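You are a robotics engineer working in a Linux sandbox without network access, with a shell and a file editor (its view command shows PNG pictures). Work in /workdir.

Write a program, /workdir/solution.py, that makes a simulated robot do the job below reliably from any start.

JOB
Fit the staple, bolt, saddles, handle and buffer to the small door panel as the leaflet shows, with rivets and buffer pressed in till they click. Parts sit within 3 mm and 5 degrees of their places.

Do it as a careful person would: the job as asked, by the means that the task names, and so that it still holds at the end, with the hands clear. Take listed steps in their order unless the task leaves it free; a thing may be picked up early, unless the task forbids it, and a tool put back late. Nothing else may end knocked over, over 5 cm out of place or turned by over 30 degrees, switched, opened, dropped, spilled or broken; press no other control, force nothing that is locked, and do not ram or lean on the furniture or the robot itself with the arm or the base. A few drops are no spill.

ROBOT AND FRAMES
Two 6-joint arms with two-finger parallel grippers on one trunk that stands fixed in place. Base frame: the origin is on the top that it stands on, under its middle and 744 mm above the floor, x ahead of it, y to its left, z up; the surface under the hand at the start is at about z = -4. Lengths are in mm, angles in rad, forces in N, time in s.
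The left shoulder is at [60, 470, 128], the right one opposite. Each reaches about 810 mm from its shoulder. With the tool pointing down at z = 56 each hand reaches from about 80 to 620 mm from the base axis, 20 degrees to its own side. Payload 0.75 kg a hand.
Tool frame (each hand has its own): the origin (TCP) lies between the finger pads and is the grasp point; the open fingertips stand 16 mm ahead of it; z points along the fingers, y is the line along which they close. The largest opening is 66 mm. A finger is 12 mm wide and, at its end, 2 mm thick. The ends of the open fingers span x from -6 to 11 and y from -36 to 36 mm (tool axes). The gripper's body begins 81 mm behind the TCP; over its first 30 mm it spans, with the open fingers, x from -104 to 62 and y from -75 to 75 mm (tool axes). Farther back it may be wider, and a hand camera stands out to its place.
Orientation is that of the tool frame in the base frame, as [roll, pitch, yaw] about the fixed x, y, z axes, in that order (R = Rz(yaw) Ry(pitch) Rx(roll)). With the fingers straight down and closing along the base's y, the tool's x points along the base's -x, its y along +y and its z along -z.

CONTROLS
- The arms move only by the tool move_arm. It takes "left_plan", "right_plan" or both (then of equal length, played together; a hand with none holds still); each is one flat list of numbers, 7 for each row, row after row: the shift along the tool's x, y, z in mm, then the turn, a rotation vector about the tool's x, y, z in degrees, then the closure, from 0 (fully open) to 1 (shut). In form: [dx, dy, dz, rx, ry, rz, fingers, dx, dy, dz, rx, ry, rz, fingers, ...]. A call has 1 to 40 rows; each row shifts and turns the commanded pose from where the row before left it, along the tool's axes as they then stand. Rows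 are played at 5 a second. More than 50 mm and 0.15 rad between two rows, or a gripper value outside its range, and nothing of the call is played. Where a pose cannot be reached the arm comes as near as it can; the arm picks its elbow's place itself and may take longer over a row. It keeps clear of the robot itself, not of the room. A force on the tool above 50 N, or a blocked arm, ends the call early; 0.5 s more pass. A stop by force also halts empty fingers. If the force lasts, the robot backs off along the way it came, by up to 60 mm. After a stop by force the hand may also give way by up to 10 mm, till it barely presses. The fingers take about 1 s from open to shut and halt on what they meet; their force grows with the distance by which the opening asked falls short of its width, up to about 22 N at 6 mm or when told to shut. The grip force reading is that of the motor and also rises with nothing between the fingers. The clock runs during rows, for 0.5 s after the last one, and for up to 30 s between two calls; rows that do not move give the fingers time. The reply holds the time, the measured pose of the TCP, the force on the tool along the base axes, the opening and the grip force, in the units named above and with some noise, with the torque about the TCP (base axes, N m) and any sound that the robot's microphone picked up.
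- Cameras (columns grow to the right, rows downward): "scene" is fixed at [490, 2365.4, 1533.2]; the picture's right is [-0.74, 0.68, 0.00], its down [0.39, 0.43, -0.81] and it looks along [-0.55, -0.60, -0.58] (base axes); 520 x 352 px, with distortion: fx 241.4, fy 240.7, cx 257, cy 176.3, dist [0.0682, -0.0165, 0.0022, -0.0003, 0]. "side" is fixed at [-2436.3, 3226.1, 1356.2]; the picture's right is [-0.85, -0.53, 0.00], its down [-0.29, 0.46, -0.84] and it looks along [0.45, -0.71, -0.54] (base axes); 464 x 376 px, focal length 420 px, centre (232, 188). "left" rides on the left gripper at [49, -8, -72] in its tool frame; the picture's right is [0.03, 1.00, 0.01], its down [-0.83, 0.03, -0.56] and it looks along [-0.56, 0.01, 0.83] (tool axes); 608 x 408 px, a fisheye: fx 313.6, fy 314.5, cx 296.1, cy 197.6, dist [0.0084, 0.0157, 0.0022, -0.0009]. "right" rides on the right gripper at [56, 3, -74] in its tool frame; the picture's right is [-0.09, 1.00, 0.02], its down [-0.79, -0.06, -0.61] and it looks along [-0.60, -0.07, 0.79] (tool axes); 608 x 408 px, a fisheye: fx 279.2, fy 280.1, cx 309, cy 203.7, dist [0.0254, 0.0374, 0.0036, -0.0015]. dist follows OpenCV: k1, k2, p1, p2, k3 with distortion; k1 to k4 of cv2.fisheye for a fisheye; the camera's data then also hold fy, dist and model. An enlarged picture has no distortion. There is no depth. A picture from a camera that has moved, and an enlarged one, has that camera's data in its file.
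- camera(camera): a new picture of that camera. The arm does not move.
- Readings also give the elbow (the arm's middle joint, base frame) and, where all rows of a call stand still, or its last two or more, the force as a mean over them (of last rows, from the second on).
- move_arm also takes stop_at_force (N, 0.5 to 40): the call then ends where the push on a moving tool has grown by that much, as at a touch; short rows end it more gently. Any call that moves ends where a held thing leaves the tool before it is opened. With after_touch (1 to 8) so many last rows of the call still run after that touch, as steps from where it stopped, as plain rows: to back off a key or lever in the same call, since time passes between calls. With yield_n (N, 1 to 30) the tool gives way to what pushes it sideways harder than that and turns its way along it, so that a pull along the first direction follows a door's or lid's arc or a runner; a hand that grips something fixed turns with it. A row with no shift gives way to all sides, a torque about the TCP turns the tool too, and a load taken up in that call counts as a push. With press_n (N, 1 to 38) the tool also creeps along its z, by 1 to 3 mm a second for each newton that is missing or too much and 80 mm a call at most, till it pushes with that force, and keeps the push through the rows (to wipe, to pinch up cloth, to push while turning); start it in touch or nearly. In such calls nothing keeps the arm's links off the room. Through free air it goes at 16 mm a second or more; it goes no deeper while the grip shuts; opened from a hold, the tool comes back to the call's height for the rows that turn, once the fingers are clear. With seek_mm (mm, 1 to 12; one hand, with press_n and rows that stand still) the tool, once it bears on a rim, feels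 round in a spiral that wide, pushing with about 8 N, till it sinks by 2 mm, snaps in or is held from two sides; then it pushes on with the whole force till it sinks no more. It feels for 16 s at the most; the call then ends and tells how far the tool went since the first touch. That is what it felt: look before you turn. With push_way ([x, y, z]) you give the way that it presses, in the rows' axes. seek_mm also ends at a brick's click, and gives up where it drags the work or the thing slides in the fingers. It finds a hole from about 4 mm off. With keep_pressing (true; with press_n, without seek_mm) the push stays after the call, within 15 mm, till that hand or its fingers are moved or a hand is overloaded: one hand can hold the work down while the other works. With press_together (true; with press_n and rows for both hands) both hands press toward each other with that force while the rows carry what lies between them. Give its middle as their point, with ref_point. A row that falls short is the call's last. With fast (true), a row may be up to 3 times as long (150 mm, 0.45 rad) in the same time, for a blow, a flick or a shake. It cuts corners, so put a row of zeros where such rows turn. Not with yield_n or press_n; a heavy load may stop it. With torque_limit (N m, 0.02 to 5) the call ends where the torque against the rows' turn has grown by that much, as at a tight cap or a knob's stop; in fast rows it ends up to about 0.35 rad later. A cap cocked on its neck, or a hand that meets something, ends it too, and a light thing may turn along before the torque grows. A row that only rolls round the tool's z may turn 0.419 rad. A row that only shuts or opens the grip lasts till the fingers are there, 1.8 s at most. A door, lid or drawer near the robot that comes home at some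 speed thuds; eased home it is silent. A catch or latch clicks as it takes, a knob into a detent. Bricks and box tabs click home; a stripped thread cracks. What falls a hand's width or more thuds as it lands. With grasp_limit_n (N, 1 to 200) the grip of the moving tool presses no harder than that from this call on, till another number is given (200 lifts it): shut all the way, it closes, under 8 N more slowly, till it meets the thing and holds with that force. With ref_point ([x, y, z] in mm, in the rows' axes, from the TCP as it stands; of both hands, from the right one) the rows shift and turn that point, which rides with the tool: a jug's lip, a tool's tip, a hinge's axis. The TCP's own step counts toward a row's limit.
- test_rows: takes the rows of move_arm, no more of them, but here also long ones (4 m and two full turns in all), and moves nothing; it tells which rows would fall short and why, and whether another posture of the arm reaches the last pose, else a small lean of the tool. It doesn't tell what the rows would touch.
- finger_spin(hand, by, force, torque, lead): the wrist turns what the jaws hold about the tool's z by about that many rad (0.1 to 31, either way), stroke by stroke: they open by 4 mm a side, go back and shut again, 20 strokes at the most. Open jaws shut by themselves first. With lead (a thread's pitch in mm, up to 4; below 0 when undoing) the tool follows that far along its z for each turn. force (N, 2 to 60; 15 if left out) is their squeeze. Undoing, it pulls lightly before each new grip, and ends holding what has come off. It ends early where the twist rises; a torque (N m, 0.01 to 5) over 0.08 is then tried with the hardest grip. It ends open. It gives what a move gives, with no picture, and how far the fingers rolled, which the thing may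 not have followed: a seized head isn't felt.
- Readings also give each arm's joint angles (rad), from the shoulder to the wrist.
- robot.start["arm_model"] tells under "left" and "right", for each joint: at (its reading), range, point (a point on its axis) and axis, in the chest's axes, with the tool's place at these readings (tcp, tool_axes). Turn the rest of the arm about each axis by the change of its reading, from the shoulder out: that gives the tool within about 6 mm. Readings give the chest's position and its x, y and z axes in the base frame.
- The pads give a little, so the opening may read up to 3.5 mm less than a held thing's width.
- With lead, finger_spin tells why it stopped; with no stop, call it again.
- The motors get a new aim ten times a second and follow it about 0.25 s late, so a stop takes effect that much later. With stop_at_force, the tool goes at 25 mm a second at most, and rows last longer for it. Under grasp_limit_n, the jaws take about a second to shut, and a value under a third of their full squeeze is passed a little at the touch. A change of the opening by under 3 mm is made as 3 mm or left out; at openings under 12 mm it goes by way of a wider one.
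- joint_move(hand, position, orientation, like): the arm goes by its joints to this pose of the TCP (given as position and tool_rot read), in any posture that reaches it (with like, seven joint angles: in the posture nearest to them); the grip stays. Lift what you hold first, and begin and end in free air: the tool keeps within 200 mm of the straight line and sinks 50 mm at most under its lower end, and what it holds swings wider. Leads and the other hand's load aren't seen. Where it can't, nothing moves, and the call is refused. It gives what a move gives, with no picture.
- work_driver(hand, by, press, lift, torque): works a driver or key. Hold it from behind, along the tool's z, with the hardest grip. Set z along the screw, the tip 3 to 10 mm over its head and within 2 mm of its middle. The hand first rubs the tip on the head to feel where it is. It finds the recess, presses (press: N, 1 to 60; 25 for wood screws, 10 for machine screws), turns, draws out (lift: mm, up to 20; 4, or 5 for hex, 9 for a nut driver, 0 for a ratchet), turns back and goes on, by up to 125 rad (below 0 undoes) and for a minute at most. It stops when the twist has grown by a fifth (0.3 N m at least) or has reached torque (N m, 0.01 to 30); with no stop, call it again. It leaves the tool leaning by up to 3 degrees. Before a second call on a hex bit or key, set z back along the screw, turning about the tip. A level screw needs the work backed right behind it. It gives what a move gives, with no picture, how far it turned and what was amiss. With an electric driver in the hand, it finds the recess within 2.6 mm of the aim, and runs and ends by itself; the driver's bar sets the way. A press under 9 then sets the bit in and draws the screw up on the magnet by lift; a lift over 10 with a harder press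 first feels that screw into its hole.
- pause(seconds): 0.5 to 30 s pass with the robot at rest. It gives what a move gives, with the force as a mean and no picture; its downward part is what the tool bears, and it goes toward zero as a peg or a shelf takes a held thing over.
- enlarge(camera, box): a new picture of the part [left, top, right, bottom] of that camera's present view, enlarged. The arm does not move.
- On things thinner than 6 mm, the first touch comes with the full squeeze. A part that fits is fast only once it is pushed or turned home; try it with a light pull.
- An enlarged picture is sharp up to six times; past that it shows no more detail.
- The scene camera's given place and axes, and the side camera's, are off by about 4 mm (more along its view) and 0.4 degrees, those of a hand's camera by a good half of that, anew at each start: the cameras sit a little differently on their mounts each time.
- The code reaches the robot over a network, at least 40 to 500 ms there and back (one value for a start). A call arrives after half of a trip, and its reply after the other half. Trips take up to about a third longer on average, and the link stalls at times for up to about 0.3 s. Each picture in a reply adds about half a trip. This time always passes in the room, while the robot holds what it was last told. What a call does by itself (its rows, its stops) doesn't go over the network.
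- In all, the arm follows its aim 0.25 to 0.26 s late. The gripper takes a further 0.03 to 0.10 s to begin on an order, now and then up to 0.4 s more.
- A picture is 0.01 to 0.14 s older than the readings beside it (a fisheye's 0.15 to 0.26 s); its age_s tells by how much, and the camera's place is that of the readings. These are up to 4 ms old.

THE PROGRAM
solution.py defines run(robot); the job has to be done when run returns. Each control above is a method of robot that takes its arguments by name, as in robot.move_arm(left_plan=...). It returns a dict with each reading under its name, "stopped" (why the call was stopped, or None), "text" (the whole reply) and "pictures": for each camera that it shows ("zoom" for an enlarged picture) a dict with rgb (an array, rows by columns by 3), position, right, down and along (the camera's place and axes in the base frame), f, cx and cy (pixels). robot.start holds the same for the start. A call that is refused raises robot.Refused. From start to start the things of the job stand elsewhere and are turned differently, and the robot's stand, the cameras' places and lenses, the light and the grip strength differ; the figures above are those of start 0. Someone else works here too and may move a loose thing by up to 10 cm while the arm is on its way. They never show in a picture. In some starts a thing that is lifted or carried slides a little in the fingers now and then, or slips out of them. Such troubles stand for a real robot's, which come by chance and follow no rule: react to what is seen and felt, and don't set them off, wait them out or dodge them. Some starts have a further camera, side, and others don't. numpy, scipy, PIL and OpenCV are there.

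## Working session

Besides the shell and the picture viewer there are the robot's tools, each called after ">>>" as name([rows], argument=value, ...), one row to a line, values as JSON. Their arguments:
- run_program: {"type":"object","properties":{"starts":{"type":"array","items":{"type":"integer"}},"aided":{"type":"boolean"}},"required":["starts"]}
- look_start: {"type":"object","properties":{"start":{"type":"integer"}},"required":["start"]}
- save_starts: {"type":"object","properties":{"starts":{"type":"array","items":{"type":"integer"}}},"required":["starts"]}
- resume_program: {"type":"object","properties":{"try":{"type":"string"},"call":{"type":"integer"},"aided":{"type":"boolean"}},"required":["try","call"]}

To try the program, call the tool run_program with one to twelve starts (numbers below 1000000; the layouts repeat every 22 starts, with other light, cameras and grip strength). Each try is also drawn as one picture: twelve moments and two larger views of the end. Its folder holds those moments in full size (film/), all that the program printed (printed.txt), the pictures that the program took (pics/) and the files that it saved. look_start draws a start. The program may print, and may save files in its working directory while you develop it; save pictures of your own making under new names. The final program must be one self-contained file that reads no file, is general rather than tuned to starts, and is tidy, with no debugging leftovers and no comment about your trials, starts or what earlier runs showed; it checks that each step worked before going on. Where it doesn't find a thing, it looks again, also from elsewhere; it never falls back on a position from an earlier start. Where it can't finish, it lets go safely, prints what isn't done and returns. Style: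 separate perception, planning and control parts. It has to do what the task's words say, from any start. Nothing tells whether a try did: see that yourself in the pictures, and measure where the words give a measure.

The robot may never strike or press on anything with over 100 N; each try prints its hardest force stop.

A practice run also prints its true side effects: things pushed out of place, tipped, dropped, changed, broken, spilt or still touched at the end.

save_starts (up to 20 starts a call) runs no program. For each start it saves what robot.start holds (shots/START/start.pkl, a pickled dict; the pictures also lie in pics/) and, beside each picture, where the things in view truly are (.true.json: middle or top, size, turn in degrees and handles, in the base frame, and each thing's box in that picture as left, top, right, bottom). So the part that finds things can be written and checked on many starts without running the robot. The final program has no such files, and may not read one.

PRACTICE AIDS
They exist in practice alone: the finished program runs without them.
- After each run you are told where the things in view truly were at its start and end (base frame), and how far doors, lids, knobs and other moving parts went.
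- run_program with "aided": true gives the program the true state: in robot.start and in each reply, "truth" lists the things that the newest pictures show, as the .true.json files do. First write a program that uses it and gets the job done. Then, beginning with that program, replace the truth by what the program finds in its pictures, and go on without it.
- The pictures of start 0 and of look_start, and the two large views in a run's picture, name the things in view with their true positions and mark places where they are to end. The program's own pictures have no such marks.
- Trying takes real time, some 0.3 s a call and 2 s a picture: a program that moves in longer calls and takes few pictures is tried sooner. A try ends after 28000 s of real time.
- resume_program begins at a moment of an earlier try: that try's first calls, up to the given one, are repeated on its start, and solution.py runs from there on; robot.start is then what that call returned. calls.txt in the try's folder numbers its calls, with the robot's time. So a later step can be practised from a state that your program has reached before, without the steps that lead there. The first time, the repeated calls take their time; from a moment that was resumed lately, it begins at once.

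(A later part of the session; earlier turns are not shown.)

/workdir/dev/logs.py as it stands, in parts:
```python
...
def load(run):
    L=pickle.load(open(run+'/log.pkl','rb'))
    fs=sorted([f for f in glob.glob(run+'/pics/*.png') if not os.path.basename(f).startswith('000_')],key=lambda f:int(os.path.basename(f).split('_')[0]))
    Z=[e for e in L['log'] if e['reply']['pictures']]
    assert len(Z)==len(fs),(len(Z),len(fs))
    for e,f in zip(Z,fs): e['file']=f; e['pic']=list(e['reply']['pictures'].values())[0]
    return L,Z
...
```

```bash
cd /workdir && cat src/10_shapes.py src/20_camera.py src/60_control.py
```

```text
# ======================================================================================
# The things of the job, at size factor 1
# ======================================================================================

# Panel frame: on its top face, in the middle of the left saddle, x along the bolt.
PANEL_HOLES = np.array([[36, -52, 0], [84, -52, 0], [0, 23, 0], [0, -23, 0], [111, 23, 0], [111, -23, 0],
                        [-83, 19, 0], [-83, -89, 0], [107, -105, 0]], float)
PANEL_MIDDLE = np.array([6.0, -35.0, 0.0])
PANEL_TOP = 30.0
# ======================================================================================
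# Perception: pictures and calibration
# ======================================================================================

class Photo:
    """An enlarged picture of a hand's camera, with the arm's readings at that time."""

    def __init__(self, picture, side, q, width, calibration):
        self.rgb, self.f = picture["rgb"], picture["f"]
        self.centre = np.array([picture["cx"], picture["cy"]]) - 0.5
        self.side, self.q, self.width = side, q, width
        self.locate(calibration)

    def locate(self, calibration):
        self.tool = calibration.tool(self.side, self.q)
        self.camera = self.tool @ calibration.mount(self.side)
        self.eye = self.camera[:3, 3]

    def project(self, points):
        local = apply(invert(self.camera), points)
        return self.centre + self.f * local[..., :2] / np.maximum(local[..., 2:], 1.0)

    def cast(self, pixels, height):
        """Where the rays through these pixels meet a level plane."""
        flat = (np.asarray(pixels, float) - self.centre) / self.f
        rays = np.concatenate([flat, np.ones(flat.shape[:-1] + (1,))], -1) @ self.camera[:3, :3].T
        return self.eye + rays * ((height - self.eye[2]) / np.minimum(rays[..., 2], -1e-3))[..., None]

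    def inside(self, pixels, border=2):
        return ((pixels > border) & (pixels < np.array(self.rgb.shape[1::-1]) - 1 - border)).all(-1)

    def density(self, point):
        """Pixels per mm at a point."""
        return self.f / max(apply(invert(self.camera), point)[2], 1.0)


def stated_camera(picture):
    axes = np.array([picture["right"], picture["down"], picture["along"]]).T
    return pose(Rotation.from_matrix(axes).as_matrix(), picture["position"])


def stated_tool(reply, side):
    return pose(Rotation.from_euler("xyz", reply[side + "_tool_rot"]).as_matrix(), reply[side + "_position"])


def dark_dots(photo, darkness=0.5):
    """Centres of the small dark spots that lie on an even background: holes and screw heads."""
    grey = cv2.GaussianBlur(photo.rgb.astype(np.float32).mean(2), (0, 0), 0.6)
    ground = cv2.morphologyEx(cv2.GaussianBlur(grey, (0, 0), 1.5), cv2.MORPH_CLOSE, np.ones((41, 41)))
    count, labels, stats, _ = cv2.connectedComponentsWithStats((grey < darkness * ground).astype(np.uint8))
    dots = []
    for label in range(1, count):
        x, y, w, h, area = stats[label]
        corners = np.array([[x, y], [x + w, y + h]])
        if area < max(8, 0.5 * w * h) or max(w, h) > 3 * min(w, h) or not photo.inside(corners, 5).all():
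            continue
        window = np.s_[y - 4:y + h + 4, x - 4:x + w + 4]
        patch, core = grey[window], (labels[window] == label).astype(np.uint8)
        near = cv2.dilate(core, np.ones((5, 5))) > 0
        ring = patch[(cv2.dilate(core, np.ones((7, 7))) > 0) & ~near]
        bright, dark = np.median(ring), patch[core > 0].min()
        if ring.std() > 0.16 * bright or dark > (darkness + 0.1) * bright:
            continue
        weight = np.clip(((bright - patch) / (bright - dark) - 0.2) / 0.4, 0, 1) * near
        dots.append(np.array(ndimage.center_of_mass(weight))[::-1] + [x - 4, y - 4])
    return np.reshape(dots, (-1, 2))


def match_pattern(points, pattern, tolerance, stretch):
    """Finds a flat pattern among points, at any turn and within a stretch of its size.

    Gives the indices of the matched pattern points and of their partners.
    """
    seen, model = points[:, :2] @ [1, 1j], pattern[:, :2] @ [1, 1j]
    best, nothing = 0.0, np.zeros(0, int)
    found = nothing, nothing
    first, second = np.nonzero(~np.eye(len(seen), dtype=bool))
    for a, b in itertools.combinations(range(len(model)), 2):
        ratio = (seen[first] - seen[second]) / (model[a] - model[b])
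        keep = abs(abs(ratio) - 1) < stretch
        if not keep.any():
            continue
        laid = seen[first[keep], None] + ratio[keep, None] * (model - model[a])
        gaps = abs(laid[:, :, None] - seen)
        score = np.clip(1 - (gaps.min(2) / tolerance) ** 2, 0, 1).sum(1)
        if score.max() > best:
            best, gap = score.max(), gaps[score.argmax()]
            hit = np.nonzero(gap.min(1) < tolerance)[0]
            found = hit, gap.argmin(1)[hit]
    return found


def lay_pattern(pattern, points):
    """Level pose and size factor that lay a flat pattern on its points."""
    seen, model = points[:, :2] @ [1, 1j], pattern[:, :2] @ [1, 1j]
    ratio, origin = np.polyfit(model, seen, 1)
    return pose(turn(2, np.angle(ratio)), [origin.real, origin.imag, points[:, 2].mean()]), abs(ratio)


class Calibration:
    """Where the tools and cameras truly are, and the panel's pose and size, from views of its holes."""

    # Spread of each arm's errors: joint zeros, base shift, base tilt, camera shift, camera turn, flex.
    ARM_SPREAD = np.array([.01, .01, .01, .05, .05, .05, 3, 3, 3, .008, .008,
                           2.5, 2.5, 4, .004, .004, .003, .002, .002])
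    # Spread of the panel's x, y, z, yaw and size factor about their first estimate.
    PANEL_SPREAD = np.array([50, 50, 30, 0.2, 0.1])

    def __init__(self, start):
        self.arms = {side: Kinematics(start, side) for side in SIDES}
        self.mounts = {side: invert(stated_tool(start, side)) @ stated_camera(start["pictures"][side])
                       for side in SIDES}
        self.errors = {side: np.zeros(len(self.ARM_SPREAD)) for side in SIDES}
        self.placing = None
        self.sightings = []

    @property
    def panel(self):
        return pose(turn(2, self.placing[3]), self.placing[:3])

    @property
    def scale(self):
        return self.placing[4]

    @property
    def holes(self):
        return apply(self.panel, PANEL_HOLES * self.scale)

    def base(self, side):
        error = self.errors[side]
        return nudged(pose(), np.append(error[6:11], 0), self.arms[side].shoulder)

    def mount(self, side):
        return self.mounts[side] @ from_twist(self.errors[side][11:17])

    def offsets(self, side, q):
        error = self.errors[side]
        offsets = np.zeros_like(q) + error[:6]
        offsets[..., 1] += error[17] * (np.sin(q[..., 1]) + 0.6 * np.sin(q[..., 1] + q[..., 2]))
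        offsets[..., 2] += error[18] * np.sin(q[..., 1] + q[..., 2])
        return offsets

    def tool(self, side, q):
        """True tool pose(s) at these joint readings."""
        return self.base(side) @ self.arms[side].forward(q + self.offsets(side, q))

    def joints(self, side, tool):
        """Joint readings at which the tool truly has these pose(s)."""
        q = self.arms[side].inverse(invert(self.base(side)) @ tool)
        return q - self.offsets(side, q)

    def views(self, side):
        return sum(photo.side == side for photo, _, _ in self.sightings)

    def learn(self, photo):
        """Takes in the panel's holes that a photo shows; tells whether there were enough."""
        dots = dark_dots(photo)
        if len(dots) < 4:
            return False
        if self.views(photo.side) < 3:
            scale, height = (1.0, PANEL_TOP - 5) if self.placing is None else (self.scale, self.placing[2])
            spots = photo.cast(dots, height)
            holes, partners = match_pattern(spots, PANEL_HOLES * scale, 13, 0.2)
            if len(holes) < 6:
                return False
            _, flat = cv2.findHomography(PANEL_HOLES[holes, :2], dots[partners], cv2.RANSAC, 1.0)
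            holes, partners = holes[flat[:, 0] > 0], partners[flat[:, 0] > 0]
            if len(holes) < 6:
                return False
            if self.placing is None:
                frame, _ = lay_pattern(PANEL_HOLES[holes], spots[partners])
                self.placing = np.array([*frame[:3, 3], to_twist(frame)[5], 1.0])
        else:
            gaps = norm(self.holes[:, None] - photo.cast(dots, self.placing[2]))
            holes = np.nonzero(gaps.min(1) < 9)[0]
            partners = gaps.argmin(1)[holes]
            if len(holes) < 4:
                return False
        self.sightings.append((photo, holes, dots[partners]))
        self._solve()
        return True

    def _solve(self):
        """Adjusts all errors at once. Each view's own reading noise is allowed for by weighting."""
        first = self.placing.copy()
        weights = []
        for photo, holes, _ in self.sightings:
            points = self.holes[holes]
            noise = [(photo.project(apply(nudged(pose(), step, photo.eye), points)) - photo.project(points)).ravel()
                     for step in np.diag([0.13] * 3 + [4e-4] * 3)]
            spread = np.transpose(noise) @ noise + 0.15 ** 2 * np.eye(2 * len(holes))
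            weights.append(np.linalg.inv(np.linalg.cholesky(spread)))

        def residuals(x):
            self.placing = first + x[:5] * self.PANEL_SPREAD
            self.errors = dict(zip(SIDES, x[5:].reshape(2, -1) * self.ARM_SPREAD))
            parts, points = [x], self.holes
            for (photo, holes, pixels), weight in zip(self.sightings, weights):
                photo.locate(self)
                parts.append(weight @ (photo.project(points[holes]) - pixels).ravel())
            return np.concatenate(parts)

        x = np.concatenate([np.zeros(5)] + [self.errors[side] / self.ARM_SPREAD for side in SIDES])
        x = least_squares(residuals, x, method="lm", max_nfev=6 * len(x)).x
        residuals(least_squares(residuals, x, loss="soft_l1", f_scale=3, max_nfev=4).x)
# ======================================================================================
# Control
# ======================================================================================

class Arm:
    """Drives one soft arm: keeps track of its command and leads it through the joints' friction."""

    def __init__(self, robot, side, calibration):
        self.robot, self.side, self.calibration = robot, side, calibration
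        self.kinematics = calibration.arms[side]
        self.lens = robot.start["pictures"][side]
        self.closure = 0.0
        self.note(robot.start)
        self.command = self.q.copy()

    def note(self, reply):
        self.reply = reply
        self.q = self.kinematics.inverse(stated_tool(reply, self.side))
        self.width = reply[self.side + "_width"]

    @property
    def tool(self):
        return self.calibration.tool(self.side, self.q)

    def play(self, path, rest=0, step=35.0, **options):
        commands = [self.command]
        for q in path:
            fine = self.kinematics.forward(np.linspace(commands[-1], q, 21))
            moves = to_twist(invert(fine[:-1]) @ fine[1:])
            count = int(20 * max(norm(moves[:, :3]).max() / step, norm(moves[:, 3:]).max() / 0.14)) + 1
            count = max(count, int(abs(q - commands[-1]).max() / 0.2) + 1)
            commands += list(np.linspace(commands[-1], q, count + 1)[1:])
        commands += [commands[-1]] * rest
        frames = self.kinematics.forward(np.array(commands))
        rows = to_twist(invert(frames[:-1]) @ frames[1:]) / [1, 1, 1, DEG, DEG, DEG]
        rows = np.round(np.column_stack([rows, np.full(len(rows), self.closure)]), 5)
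        for first in range(0, len(rows), 40):
            plan = {self.side + "_plan": rows[first:first + 40].ravel().tolist()}
            self.note(self.robot.move_arm(**plan, **options))
        self.command = commands[-1]

    def photo(self, target, radius):
        """An enlarged picture of a ball round a point, as far as the camera sees it."""
        x, y, z = apply(invert(self.tool @ self.calibration.mount(self.side)), target)
        lens, off = self.lens, np.arctan2(np.hypot(x, y), z)
        bent = off * (1 + sum(k * off ** (2 * n + 2) for n, k in enumerate(lens["dist"])))
        centre = np.array([lens["cx"], lens["cy"]]) + lens["f"] * bent * unit([x, y])
        size = np.array(lens["rgb"].shape[1::-1])
        half = np.clip(lens["f"] * np.arctan(radius / norm([x, y, z])), 40, 165)
        centre = np.clip(centre, half, size - half)
        box = [int(edge) for edge in (*(centre - half), *(centre + half))]
        picture = self.robot.enlarge(camera=self.side, box=box)["pictures"]["zoom"]
        q = self.kinematics.inverse(stated_camera(picture) @ invert(self.calibration.mounts[self.side]))
        return Photo(picture, self.side, q, self.width, self.calibration)
```

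```bash
cd /workdir && cat dev/x_survey.py dev/devlog.py dev/logs.py tools/build.py tools/mont.py
```

```text
import sys; sys.path.insert(0,'/workdir/dev')
from devlog import *
def view_tools(target,dist,yaw,pitch,roll):
    R=turn(2,yaw)@turn(1,np.pi-pitch)@turn(0,roll)
    return pose(R,target-R@(np.array([-np.sin(.3),0,np.cos(.3)])*dist+[52,0,-73]))
def run(robot):
    robot=Rec(robot); cal=Calibration(robot.start); arms={s:Arm(robot,s,cal) for s in SIDES}; rng=np.random.default_rng(0)
    def go(side,q):
        a=arms[side]; q0=a.q.copy(); a.play([q],rest=2); robot.log[-1]['ctl']=(side,q0,a.q.copy(),a.command.copy())
        if a.reply['stopped'] or 'reach' in a.reply['text']: print('FAIL',a.reply['stopped'],[l for l in a.reply['text'].split('\n') if 'reach' in l],q)
    def look(side,target,dist,yaw,pitch,roll,radius,tag):
        Y,P,R=grid(np.arange(-180,180,15)*DEG,np.arange(-30,61,5)*DEG,np.arange(-30,31,10)*DEG)
        T=view_tools(np.array(target,float),dist,Y,P,R); q=cal.joints(side,T)
        cost=abs(np.angle(np.exp(1j*(Y-yaw*DEG))))*.4+abs(P-pitch*DEG)+abs(R-roll*DEG)+100*((cal.arms[side].slack(q)<0.05)|(T[:,0,3]>330+.4*T[:,2,3])|(T[:,2,3]<90)|(T[:,0,3]<130)|(abs(T[:,1,3])>480)|(norm(T[:,:2,3]-cal.arms[side].shoulder[:2])<210))
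        k=cost.argmin()
        if cost[k]>100: print('no view',target); return None
        go(side,q[k]); p=arms[side].photo(target,radius); robot.log[-1]['tag']=tag; return p
    def park(side): go(side,cal.joints(side,pose(turn(1,np.pi),[290,-cal.arms[side].sign*440,220])))
    try:
        for side in SIDES:
            a=arms[side]; T=pose(turn(1,np.pi),[290,-cal.arms[side].sign*440,220])
            r=robot.joint_move(hand=side,position=list(T[:3,3]),orientation=list(Rotation.from_matrix(T[:3,:3]).as_euler('xyz')),like=list(np.insert(cal.arms[side].inverse(T),2,0)))
            a.note(r); a.command=cal.arms[side].inverse(T)
        for side in SIDES:
            s=cal.arms[side].sign
            for t in ([290,0,25],[290,-100,25],[290,100,25]):
                p=look(side,t if cal.placing is None else apply(cal.panel,PANEL_MIDDLE),330,0,-10,0,400,'find')
                if p and cal.learn(p): break
            c=apply(cal.panel,PANEL_MIDDLE)
            for d,y,pt,rl in ((260,-40,-5,-15),(230,10,20,15),(300,50,35,0),(220,90,-15,0),(260,130,10,-25),(240,175,-10,10)):
                p=look(side,c,d,s*y,pt,s*rl,150,'cal')
                if p: ok=cal.learn(p); print(side,ok,len(cal.sightings[-1][1]),cal.placing*[1,1,1,57.3,100])
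            print(cal.errors[side]/cal.ARM_SPREAD)
            for t,y in (([110,-60],150),([110,-260],170),([290,-430],-60),([480,-420],0),([330,-280],0),([490,-140],10)):
                look(side,[t[0],s*t[1],0],330,s*y,-12,0,400,'survey')
            if side=='right': look(side,apply(cal.panel,[0,270,110]),400,10,50,0,250,'leaflet')
            park(side)
        robot.extra.update(errors=cal.errors,placing=cal.placing)
        print('time',time.time()-robot.t0,robot.spent)
    finally: robot.save()
"""development only: records all calls, pictures' data and truth"""
import pickle,time,numpy as np
np.set_printoptions(precision=2,suppress=True,linewidth=170)
class Rec:
    def __init__(s,robot):
        s._r=robot; s.start=robot.start; s.Refused=robot.Refused; s.log=[]; s.t0=time.time(); s.last=robot.start; s.extra={}; s.truth=robot.start.get('truth'); s.spent=0
    def __getattr__(s,name):
        def f(**k):
            t=time.time(); r=getattr(s._r,name)(**k); s.spent+=time.time()-t
            if 'left_position' in r: s.last=r
            e={a:b for a,b in r.items() if a!='pictures'}
            e['pictures']={c:{a:b for a,b in p.items() if a!='rgb'} for c,p in r.get('pictures',{}).items()}
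            s.truth=r.get('truth')
            s.log.append(dict(n=len(s.log)+1,name=name,args=k,reply=e,wall=time.time()-s.t0,last={a:b for a,b in s.last.items() if a not in('pictures','truth','arm_model')}))
            return r
        return f
    def save(s):
        pickle.dump(dict(log=s.log,start=s.start,extra=s.extra),open('log.pkl','wb'))
import pickle,glob,re,os,numpy as np
from PIL import Image
def load(run):
    L=pickle.load(open(run+'/log.pkl','rb'))
    fs=sorted([f for f in glob.glob(run+'/pics/*.png') if not os.path.basename(f).startswith('000_')],key=lambda f:int(os.path.basename(f).split('_')[0]))
    Z=[e for e in L['log'] if e['reply']['pictures']]
    assert len(Z)==len(fs),(len(Z),len(fs))
    for e,f in zip(Z,fs): e['file']=f; e['pic']=list(e['reply']['pictures'].values())[0]
    return L,Z
def rgb(e): return np.array(Image.open(e['file']).convert('RGB'))
#!/usr/bin/env python3
"""build.py [extra.py]: joins src/*.py into dev/lib.py and solution.py (with the extra file appended)"""
import glob,sys
code='\n\n'.join(open(f).read().strip('\n')+'\n' for f in sorted(glob.glob('/workdir/src/*.py')))
open('/workdir/dev/lib.py','w').write(code)
if len(sys.argv)>1 and sys.argv[1]=='lib': sys.exit()
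open('/workdir/solution.py','w').write(code+''.join('\n\n'+open(f).read() for f in sys.argv[1:]))
#!/usr/bin/env python3
"""montage: mont.py out cols [-r] [-s scale] files..."""
import sys
from PIL import Image, ImageDraw
a=sys.argv[1:]
out=a.pop(0); cols=int(a.pop(0)); rot=False; sc=1
while a[0].startswith('-'):
    o=a.pop(0)
    if o=='-r': rot=True
    if o=='-s': sc=float(a.pop(0))
ims=[]
for f in a:
    im=Image.open(f).convert('RGB')
    if rot: im=im.rotate(180)
    if sc!=1: im=im.resize((int(im.width*sc),int(im.height*sc)),Image.LANCZOS)
    ImageDraw.Draw(im).text((3,3),'/'.join(f.replace('/pics','').split('/')[-2:]),fill=(255,255,0))
    ims.append(im)
w=max(i.width for i in ims); h=max(i.height for i in ims)
W=Image.new('RGB',(w*min(cols,len(ims)),h*((len(ims)+cols-1)//cols)))
for k,im in enumerate(ims): W.paste(im,((k%cols)*w,(k//cols)*h))
W.save(out)
```

```bash
cd /workdir && ls runs runs/007_start0 runs/007_start0/pics | head -120 && cat runs/007_start0/printed.txt && python3 - <<'E'
import sys; sys.path.insert(0,'dev')
from logs import *
L,Z=load('runs/007_start0')
for e in Z: print(e['file'],e.get('tag'))
print(L['start'].keys())
import json
print(json.dumps(L['start'].get('truth'))[:4000])
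E
```

```text
runs:
002_start0
003_start0
004_start0
004_start1
005_start0
006_start0
007_start0

runs/007_start0:
calls.txt
film
film.png
log.pkl
pics
printed.txt
solution.py

runs/007_start0/pics:
000_left.json
000_left.png
000_right.json
000_right.png
000_scene.json
000_scene.png
000_side.json
000_side.png
005_zoom.json
005_zoom.png
007_zoom.json
007_zoom.png
010_zoom.json
010_zoom.png
012_zoom.json
012_zoom.png
015_zoom.json
015_zoom.png
017_zoom.json
017_zoom.png
020_zoom.json
020_zoom.png
022_zoom.json
022_zoom.png
025_zoom.json
025_zoom.png
028_zoom.json
028_zoom.png
030_zoom.json
030_zoom.png
033_zoom.json
033_zoom.png
035_zoom.json
035_zoom.png
038_zoom.json
038_zoom.png
042_zoom.json
042_zoom.png
044_zoom.json
044_zoom.png
047_zoom.json
047_zoom.png
049_zoom.json
049_zoom.png
052_zoom.json
052_zoom.png
054_zoom.json
054_zoom.png
057_zoom.json
057_zoom.png
059_zoom.json
059_zoom.png
062_zoom.json
062_zoom.png
065_zoom.json
065_zoom.png
067_zoom.json
067_zoom.png
070_zoom.json
070_zoom.png
072_zoom.json
072_zoom.png
right True 9 [352.36 -96.75  22.63 -94.72  96.8 ]
right True 9 [351.04 -94.47  23.36 -95.36  95.72]
right True 9 [350.54 -95.32  24.19 -95.41  95.9 ]
right True 9 [350.71 -94.79  23.8  -95.37  95.77]
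right True 9 [350.68 -94.47  23.91 -95.36  95.75]
right True 8 [350.68 -94.51  23.82 -95.36  95.77]
[ 0.    0.44 -0.52 -1.08  0.6  -0.01  0.    0.    0.   -0.51  0.15 -0.48 -0.79 -1.   -1.1   0.36  0.26 -0.52 -0.14]
left True 8 [347.96 -90.15  23.64 -94.89  95.76]
left True 8 [348.05 -90.35  23.06 -94.91  95.71]
left True 9 [347.83 -89.79  23.84 -94.89  95.74]
left True 8 [347.86 -89.82  23.84 -94.89  95.73]
left True 8 [347.52 -89.91  23.71 -94.84  95.75]
left True 7 [347.49 -89.98  23.74 -94.84  95.76]
[ 1.2   0.47  0.08 -0.3  -0.45  1.11 -0.08 -0.63  0.03  0.52 -0.82  0.08  0.21  0.15  0.35  0.75  0.29 -0.01 -0.17]
time 66.05057215690613 62.06635117530823
runs/007_start0/pics/005_zoom.png find
runs/007_start0/pics/007_zoom.png cal
runs/007_start0/pics/010_zoom.png cal
runs/007_start0/pics/012_zoom.png cal
runs/007_start0/pics/015_zoom.png cal
runs/007_start0/pics/017_zoom.png cal
runs/007_start0/pics/020_zoom.png cal
runs/007_start0/pics/022_zoom.png survey
runs/007_start0/pics/025_zoom.png survey
runs/007_start0/pics/028_zoom.png survey
runs/007_start0/pics/030_zoom.png survey
runs/007_start0/pics/033_zoom.png survey
runs/007_start0/pics/035_zoom.png survey
runs/007_start0/pics/038_zoom.png leaflet
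runs/007_start0/pics/042_zoom.png find
runs/007_start0/pics/044_zoom.png cal
runs/007_start0/pics/047_zoom.png cal
runs/007_start0/pics/049_zoom.png cal
runs/007_start0/pics/052_zoom.png cal
runs/007_start0/pics/054_zoom.png cal
runs/007_start0/pics/057_zoom.png cal
runs/007_start0/pics/059_zoom.png survey
runs/007_start0/pics/062_zoom.png survey
runs/007_start0/pics/065_zoom.png survey
runs/007_start0/pics/067_zoom.png survey
runs/007_start0/pics/070_zoom.png survey
runs/007_start0/pics/072_zoom.png survey
dict_keys(['stopped', 'text', 't', 'left_position', 'left_tool_rot', 'left_contact_force', 'left_ft_torque', 'left_width', 'left_grasp_force', 'left_joint angles', 'left_elbow', 'right_position', 'right_tool_rot', 'right_contact_force', 'right_ft_torque', 'right_width', 'right_grasp_force', 'right_joint angles', 'right_elbow', 'chest position', 'chest axes', 'truth', 'pictures', 'arm_model'])
[{"name": "wide-footed staple", "centre": [24.0, -176.0, 8.0], "size": [63.0, 23.0, 25.0], "yaw": -69.0, "tilt": 0, "foot_top_z": [-4.0, 21.0]}, {"name": "heavy hasp bolt", "centre": [416.0, 237.0, 14.0], "size": [191.0, 83.0, 12.0], "yaw": 94.0, "tilt": 12, "foot_top_z": [-3.0, 32.0]}, {"name": "bolt saddle", "centre": [279.0, -486.0, 2.0], "size": [21.0, 63.0, 13.0], "yaw": -23.0, "tilt": 0, "foot_top_z": [-4.0, 9.0]}, {"name": "bolt saddle", "centre": [398.0, -383.0, 2.0], "size": [21.0, 63.0, 13.0], "yaw": -130.0, "tilt": 0, "foot_top_z": [-4.0, 9.0]}, {"name": "pull handle", "centre": [100.0, 195.0, 13.0], "size": [21.0, 122.0, 35.0], "yaw": 59.0, "tilt": 0, "foot_top_z": [-4.0, 31.0]}, {"name": "brass rivet", "centre": [428.0, -196.0, 0.0], "size": [11.0, 11.0, 21.0], "yaw": 35.0, "tilt": 79, "foot_top_z": [-9.0, 8.0]}, {"name": "brass rivet", "centre": [454.0, -277.0, 0.0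], "size": [11.0, 11.0, 21.0], "yaw": -32.0, "tilt": 79, "foot_top_z": [-9.0, 8.0]}, {"name": "brass rivet", "centre": [215.0, -363.0, 0.0], "size": [11.0, 11.0, 21.0], "yaw": -117.0, "tilt": 79, "foot_top_z": [-7.0, 7.0]}, {"name": "brass rivet", "centre": [405.0, -266.0, 0.0], "size": [11.0, 11.0, 21.0], "yaw": 146.0, "tilt": 79, "foot_top_z": [-7.0, 7.0]}, {"name": "brass rivet", "centre": [336.0, -314.0, 0.0], "size": [11.0, 11.0, 21.0], "yaw": 22.0, "tilt": 79, "foot_top_z": [-9.0, 8.0]}, {"name": "brass rivet", "centre": [446.0, -428.0, 0.0], "size": [11.0, 11.0, 21.0], "yaw": 90.0, "tilt": 79, "foot_top_z": [-7.0, 7.0]}, {"name": "brass rivet", "centre": [139.0, -81.0, 0.0], "size": [11.0, 11.0, 21.0], "yaw": -55.0, "tilt": 79, "foot_top_z": [-7.0, 7.0]}, {"name": "rubber buffer", "centre": [195.0, -282.0, 4.0], "size": [17.0, 17.0, 21.0], "yaw": 107.0, "tilt": 90, "foot_top_z": [-4.0, 13.0]}, {"name": "small door panel", "centre": [315.0, -86.0, 15.0], "size": [299.0, 191.0, 23.0], "yaw": -94.0, "tilt": 0, "foot_top_z": [3.0, 26.0]}, {"name": "door leaflet", "centre": [617.0, -23.0, 139.0], "size": [453.0, 208.0, 286.0], "yaw": -94.0, "tilt": 0, "foot_top_z": [-4.0, 282.0]}]
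```

```bash
cd /workdir && R=runs/007_start0/pics; python3 tools/mont.py /tmp/m.png 4 -r -s 0.65 $R/0{05,22,25,28,30,33,35,38,59,62,65,67,70,72}_zoom.png
```

```text
(no output)
```

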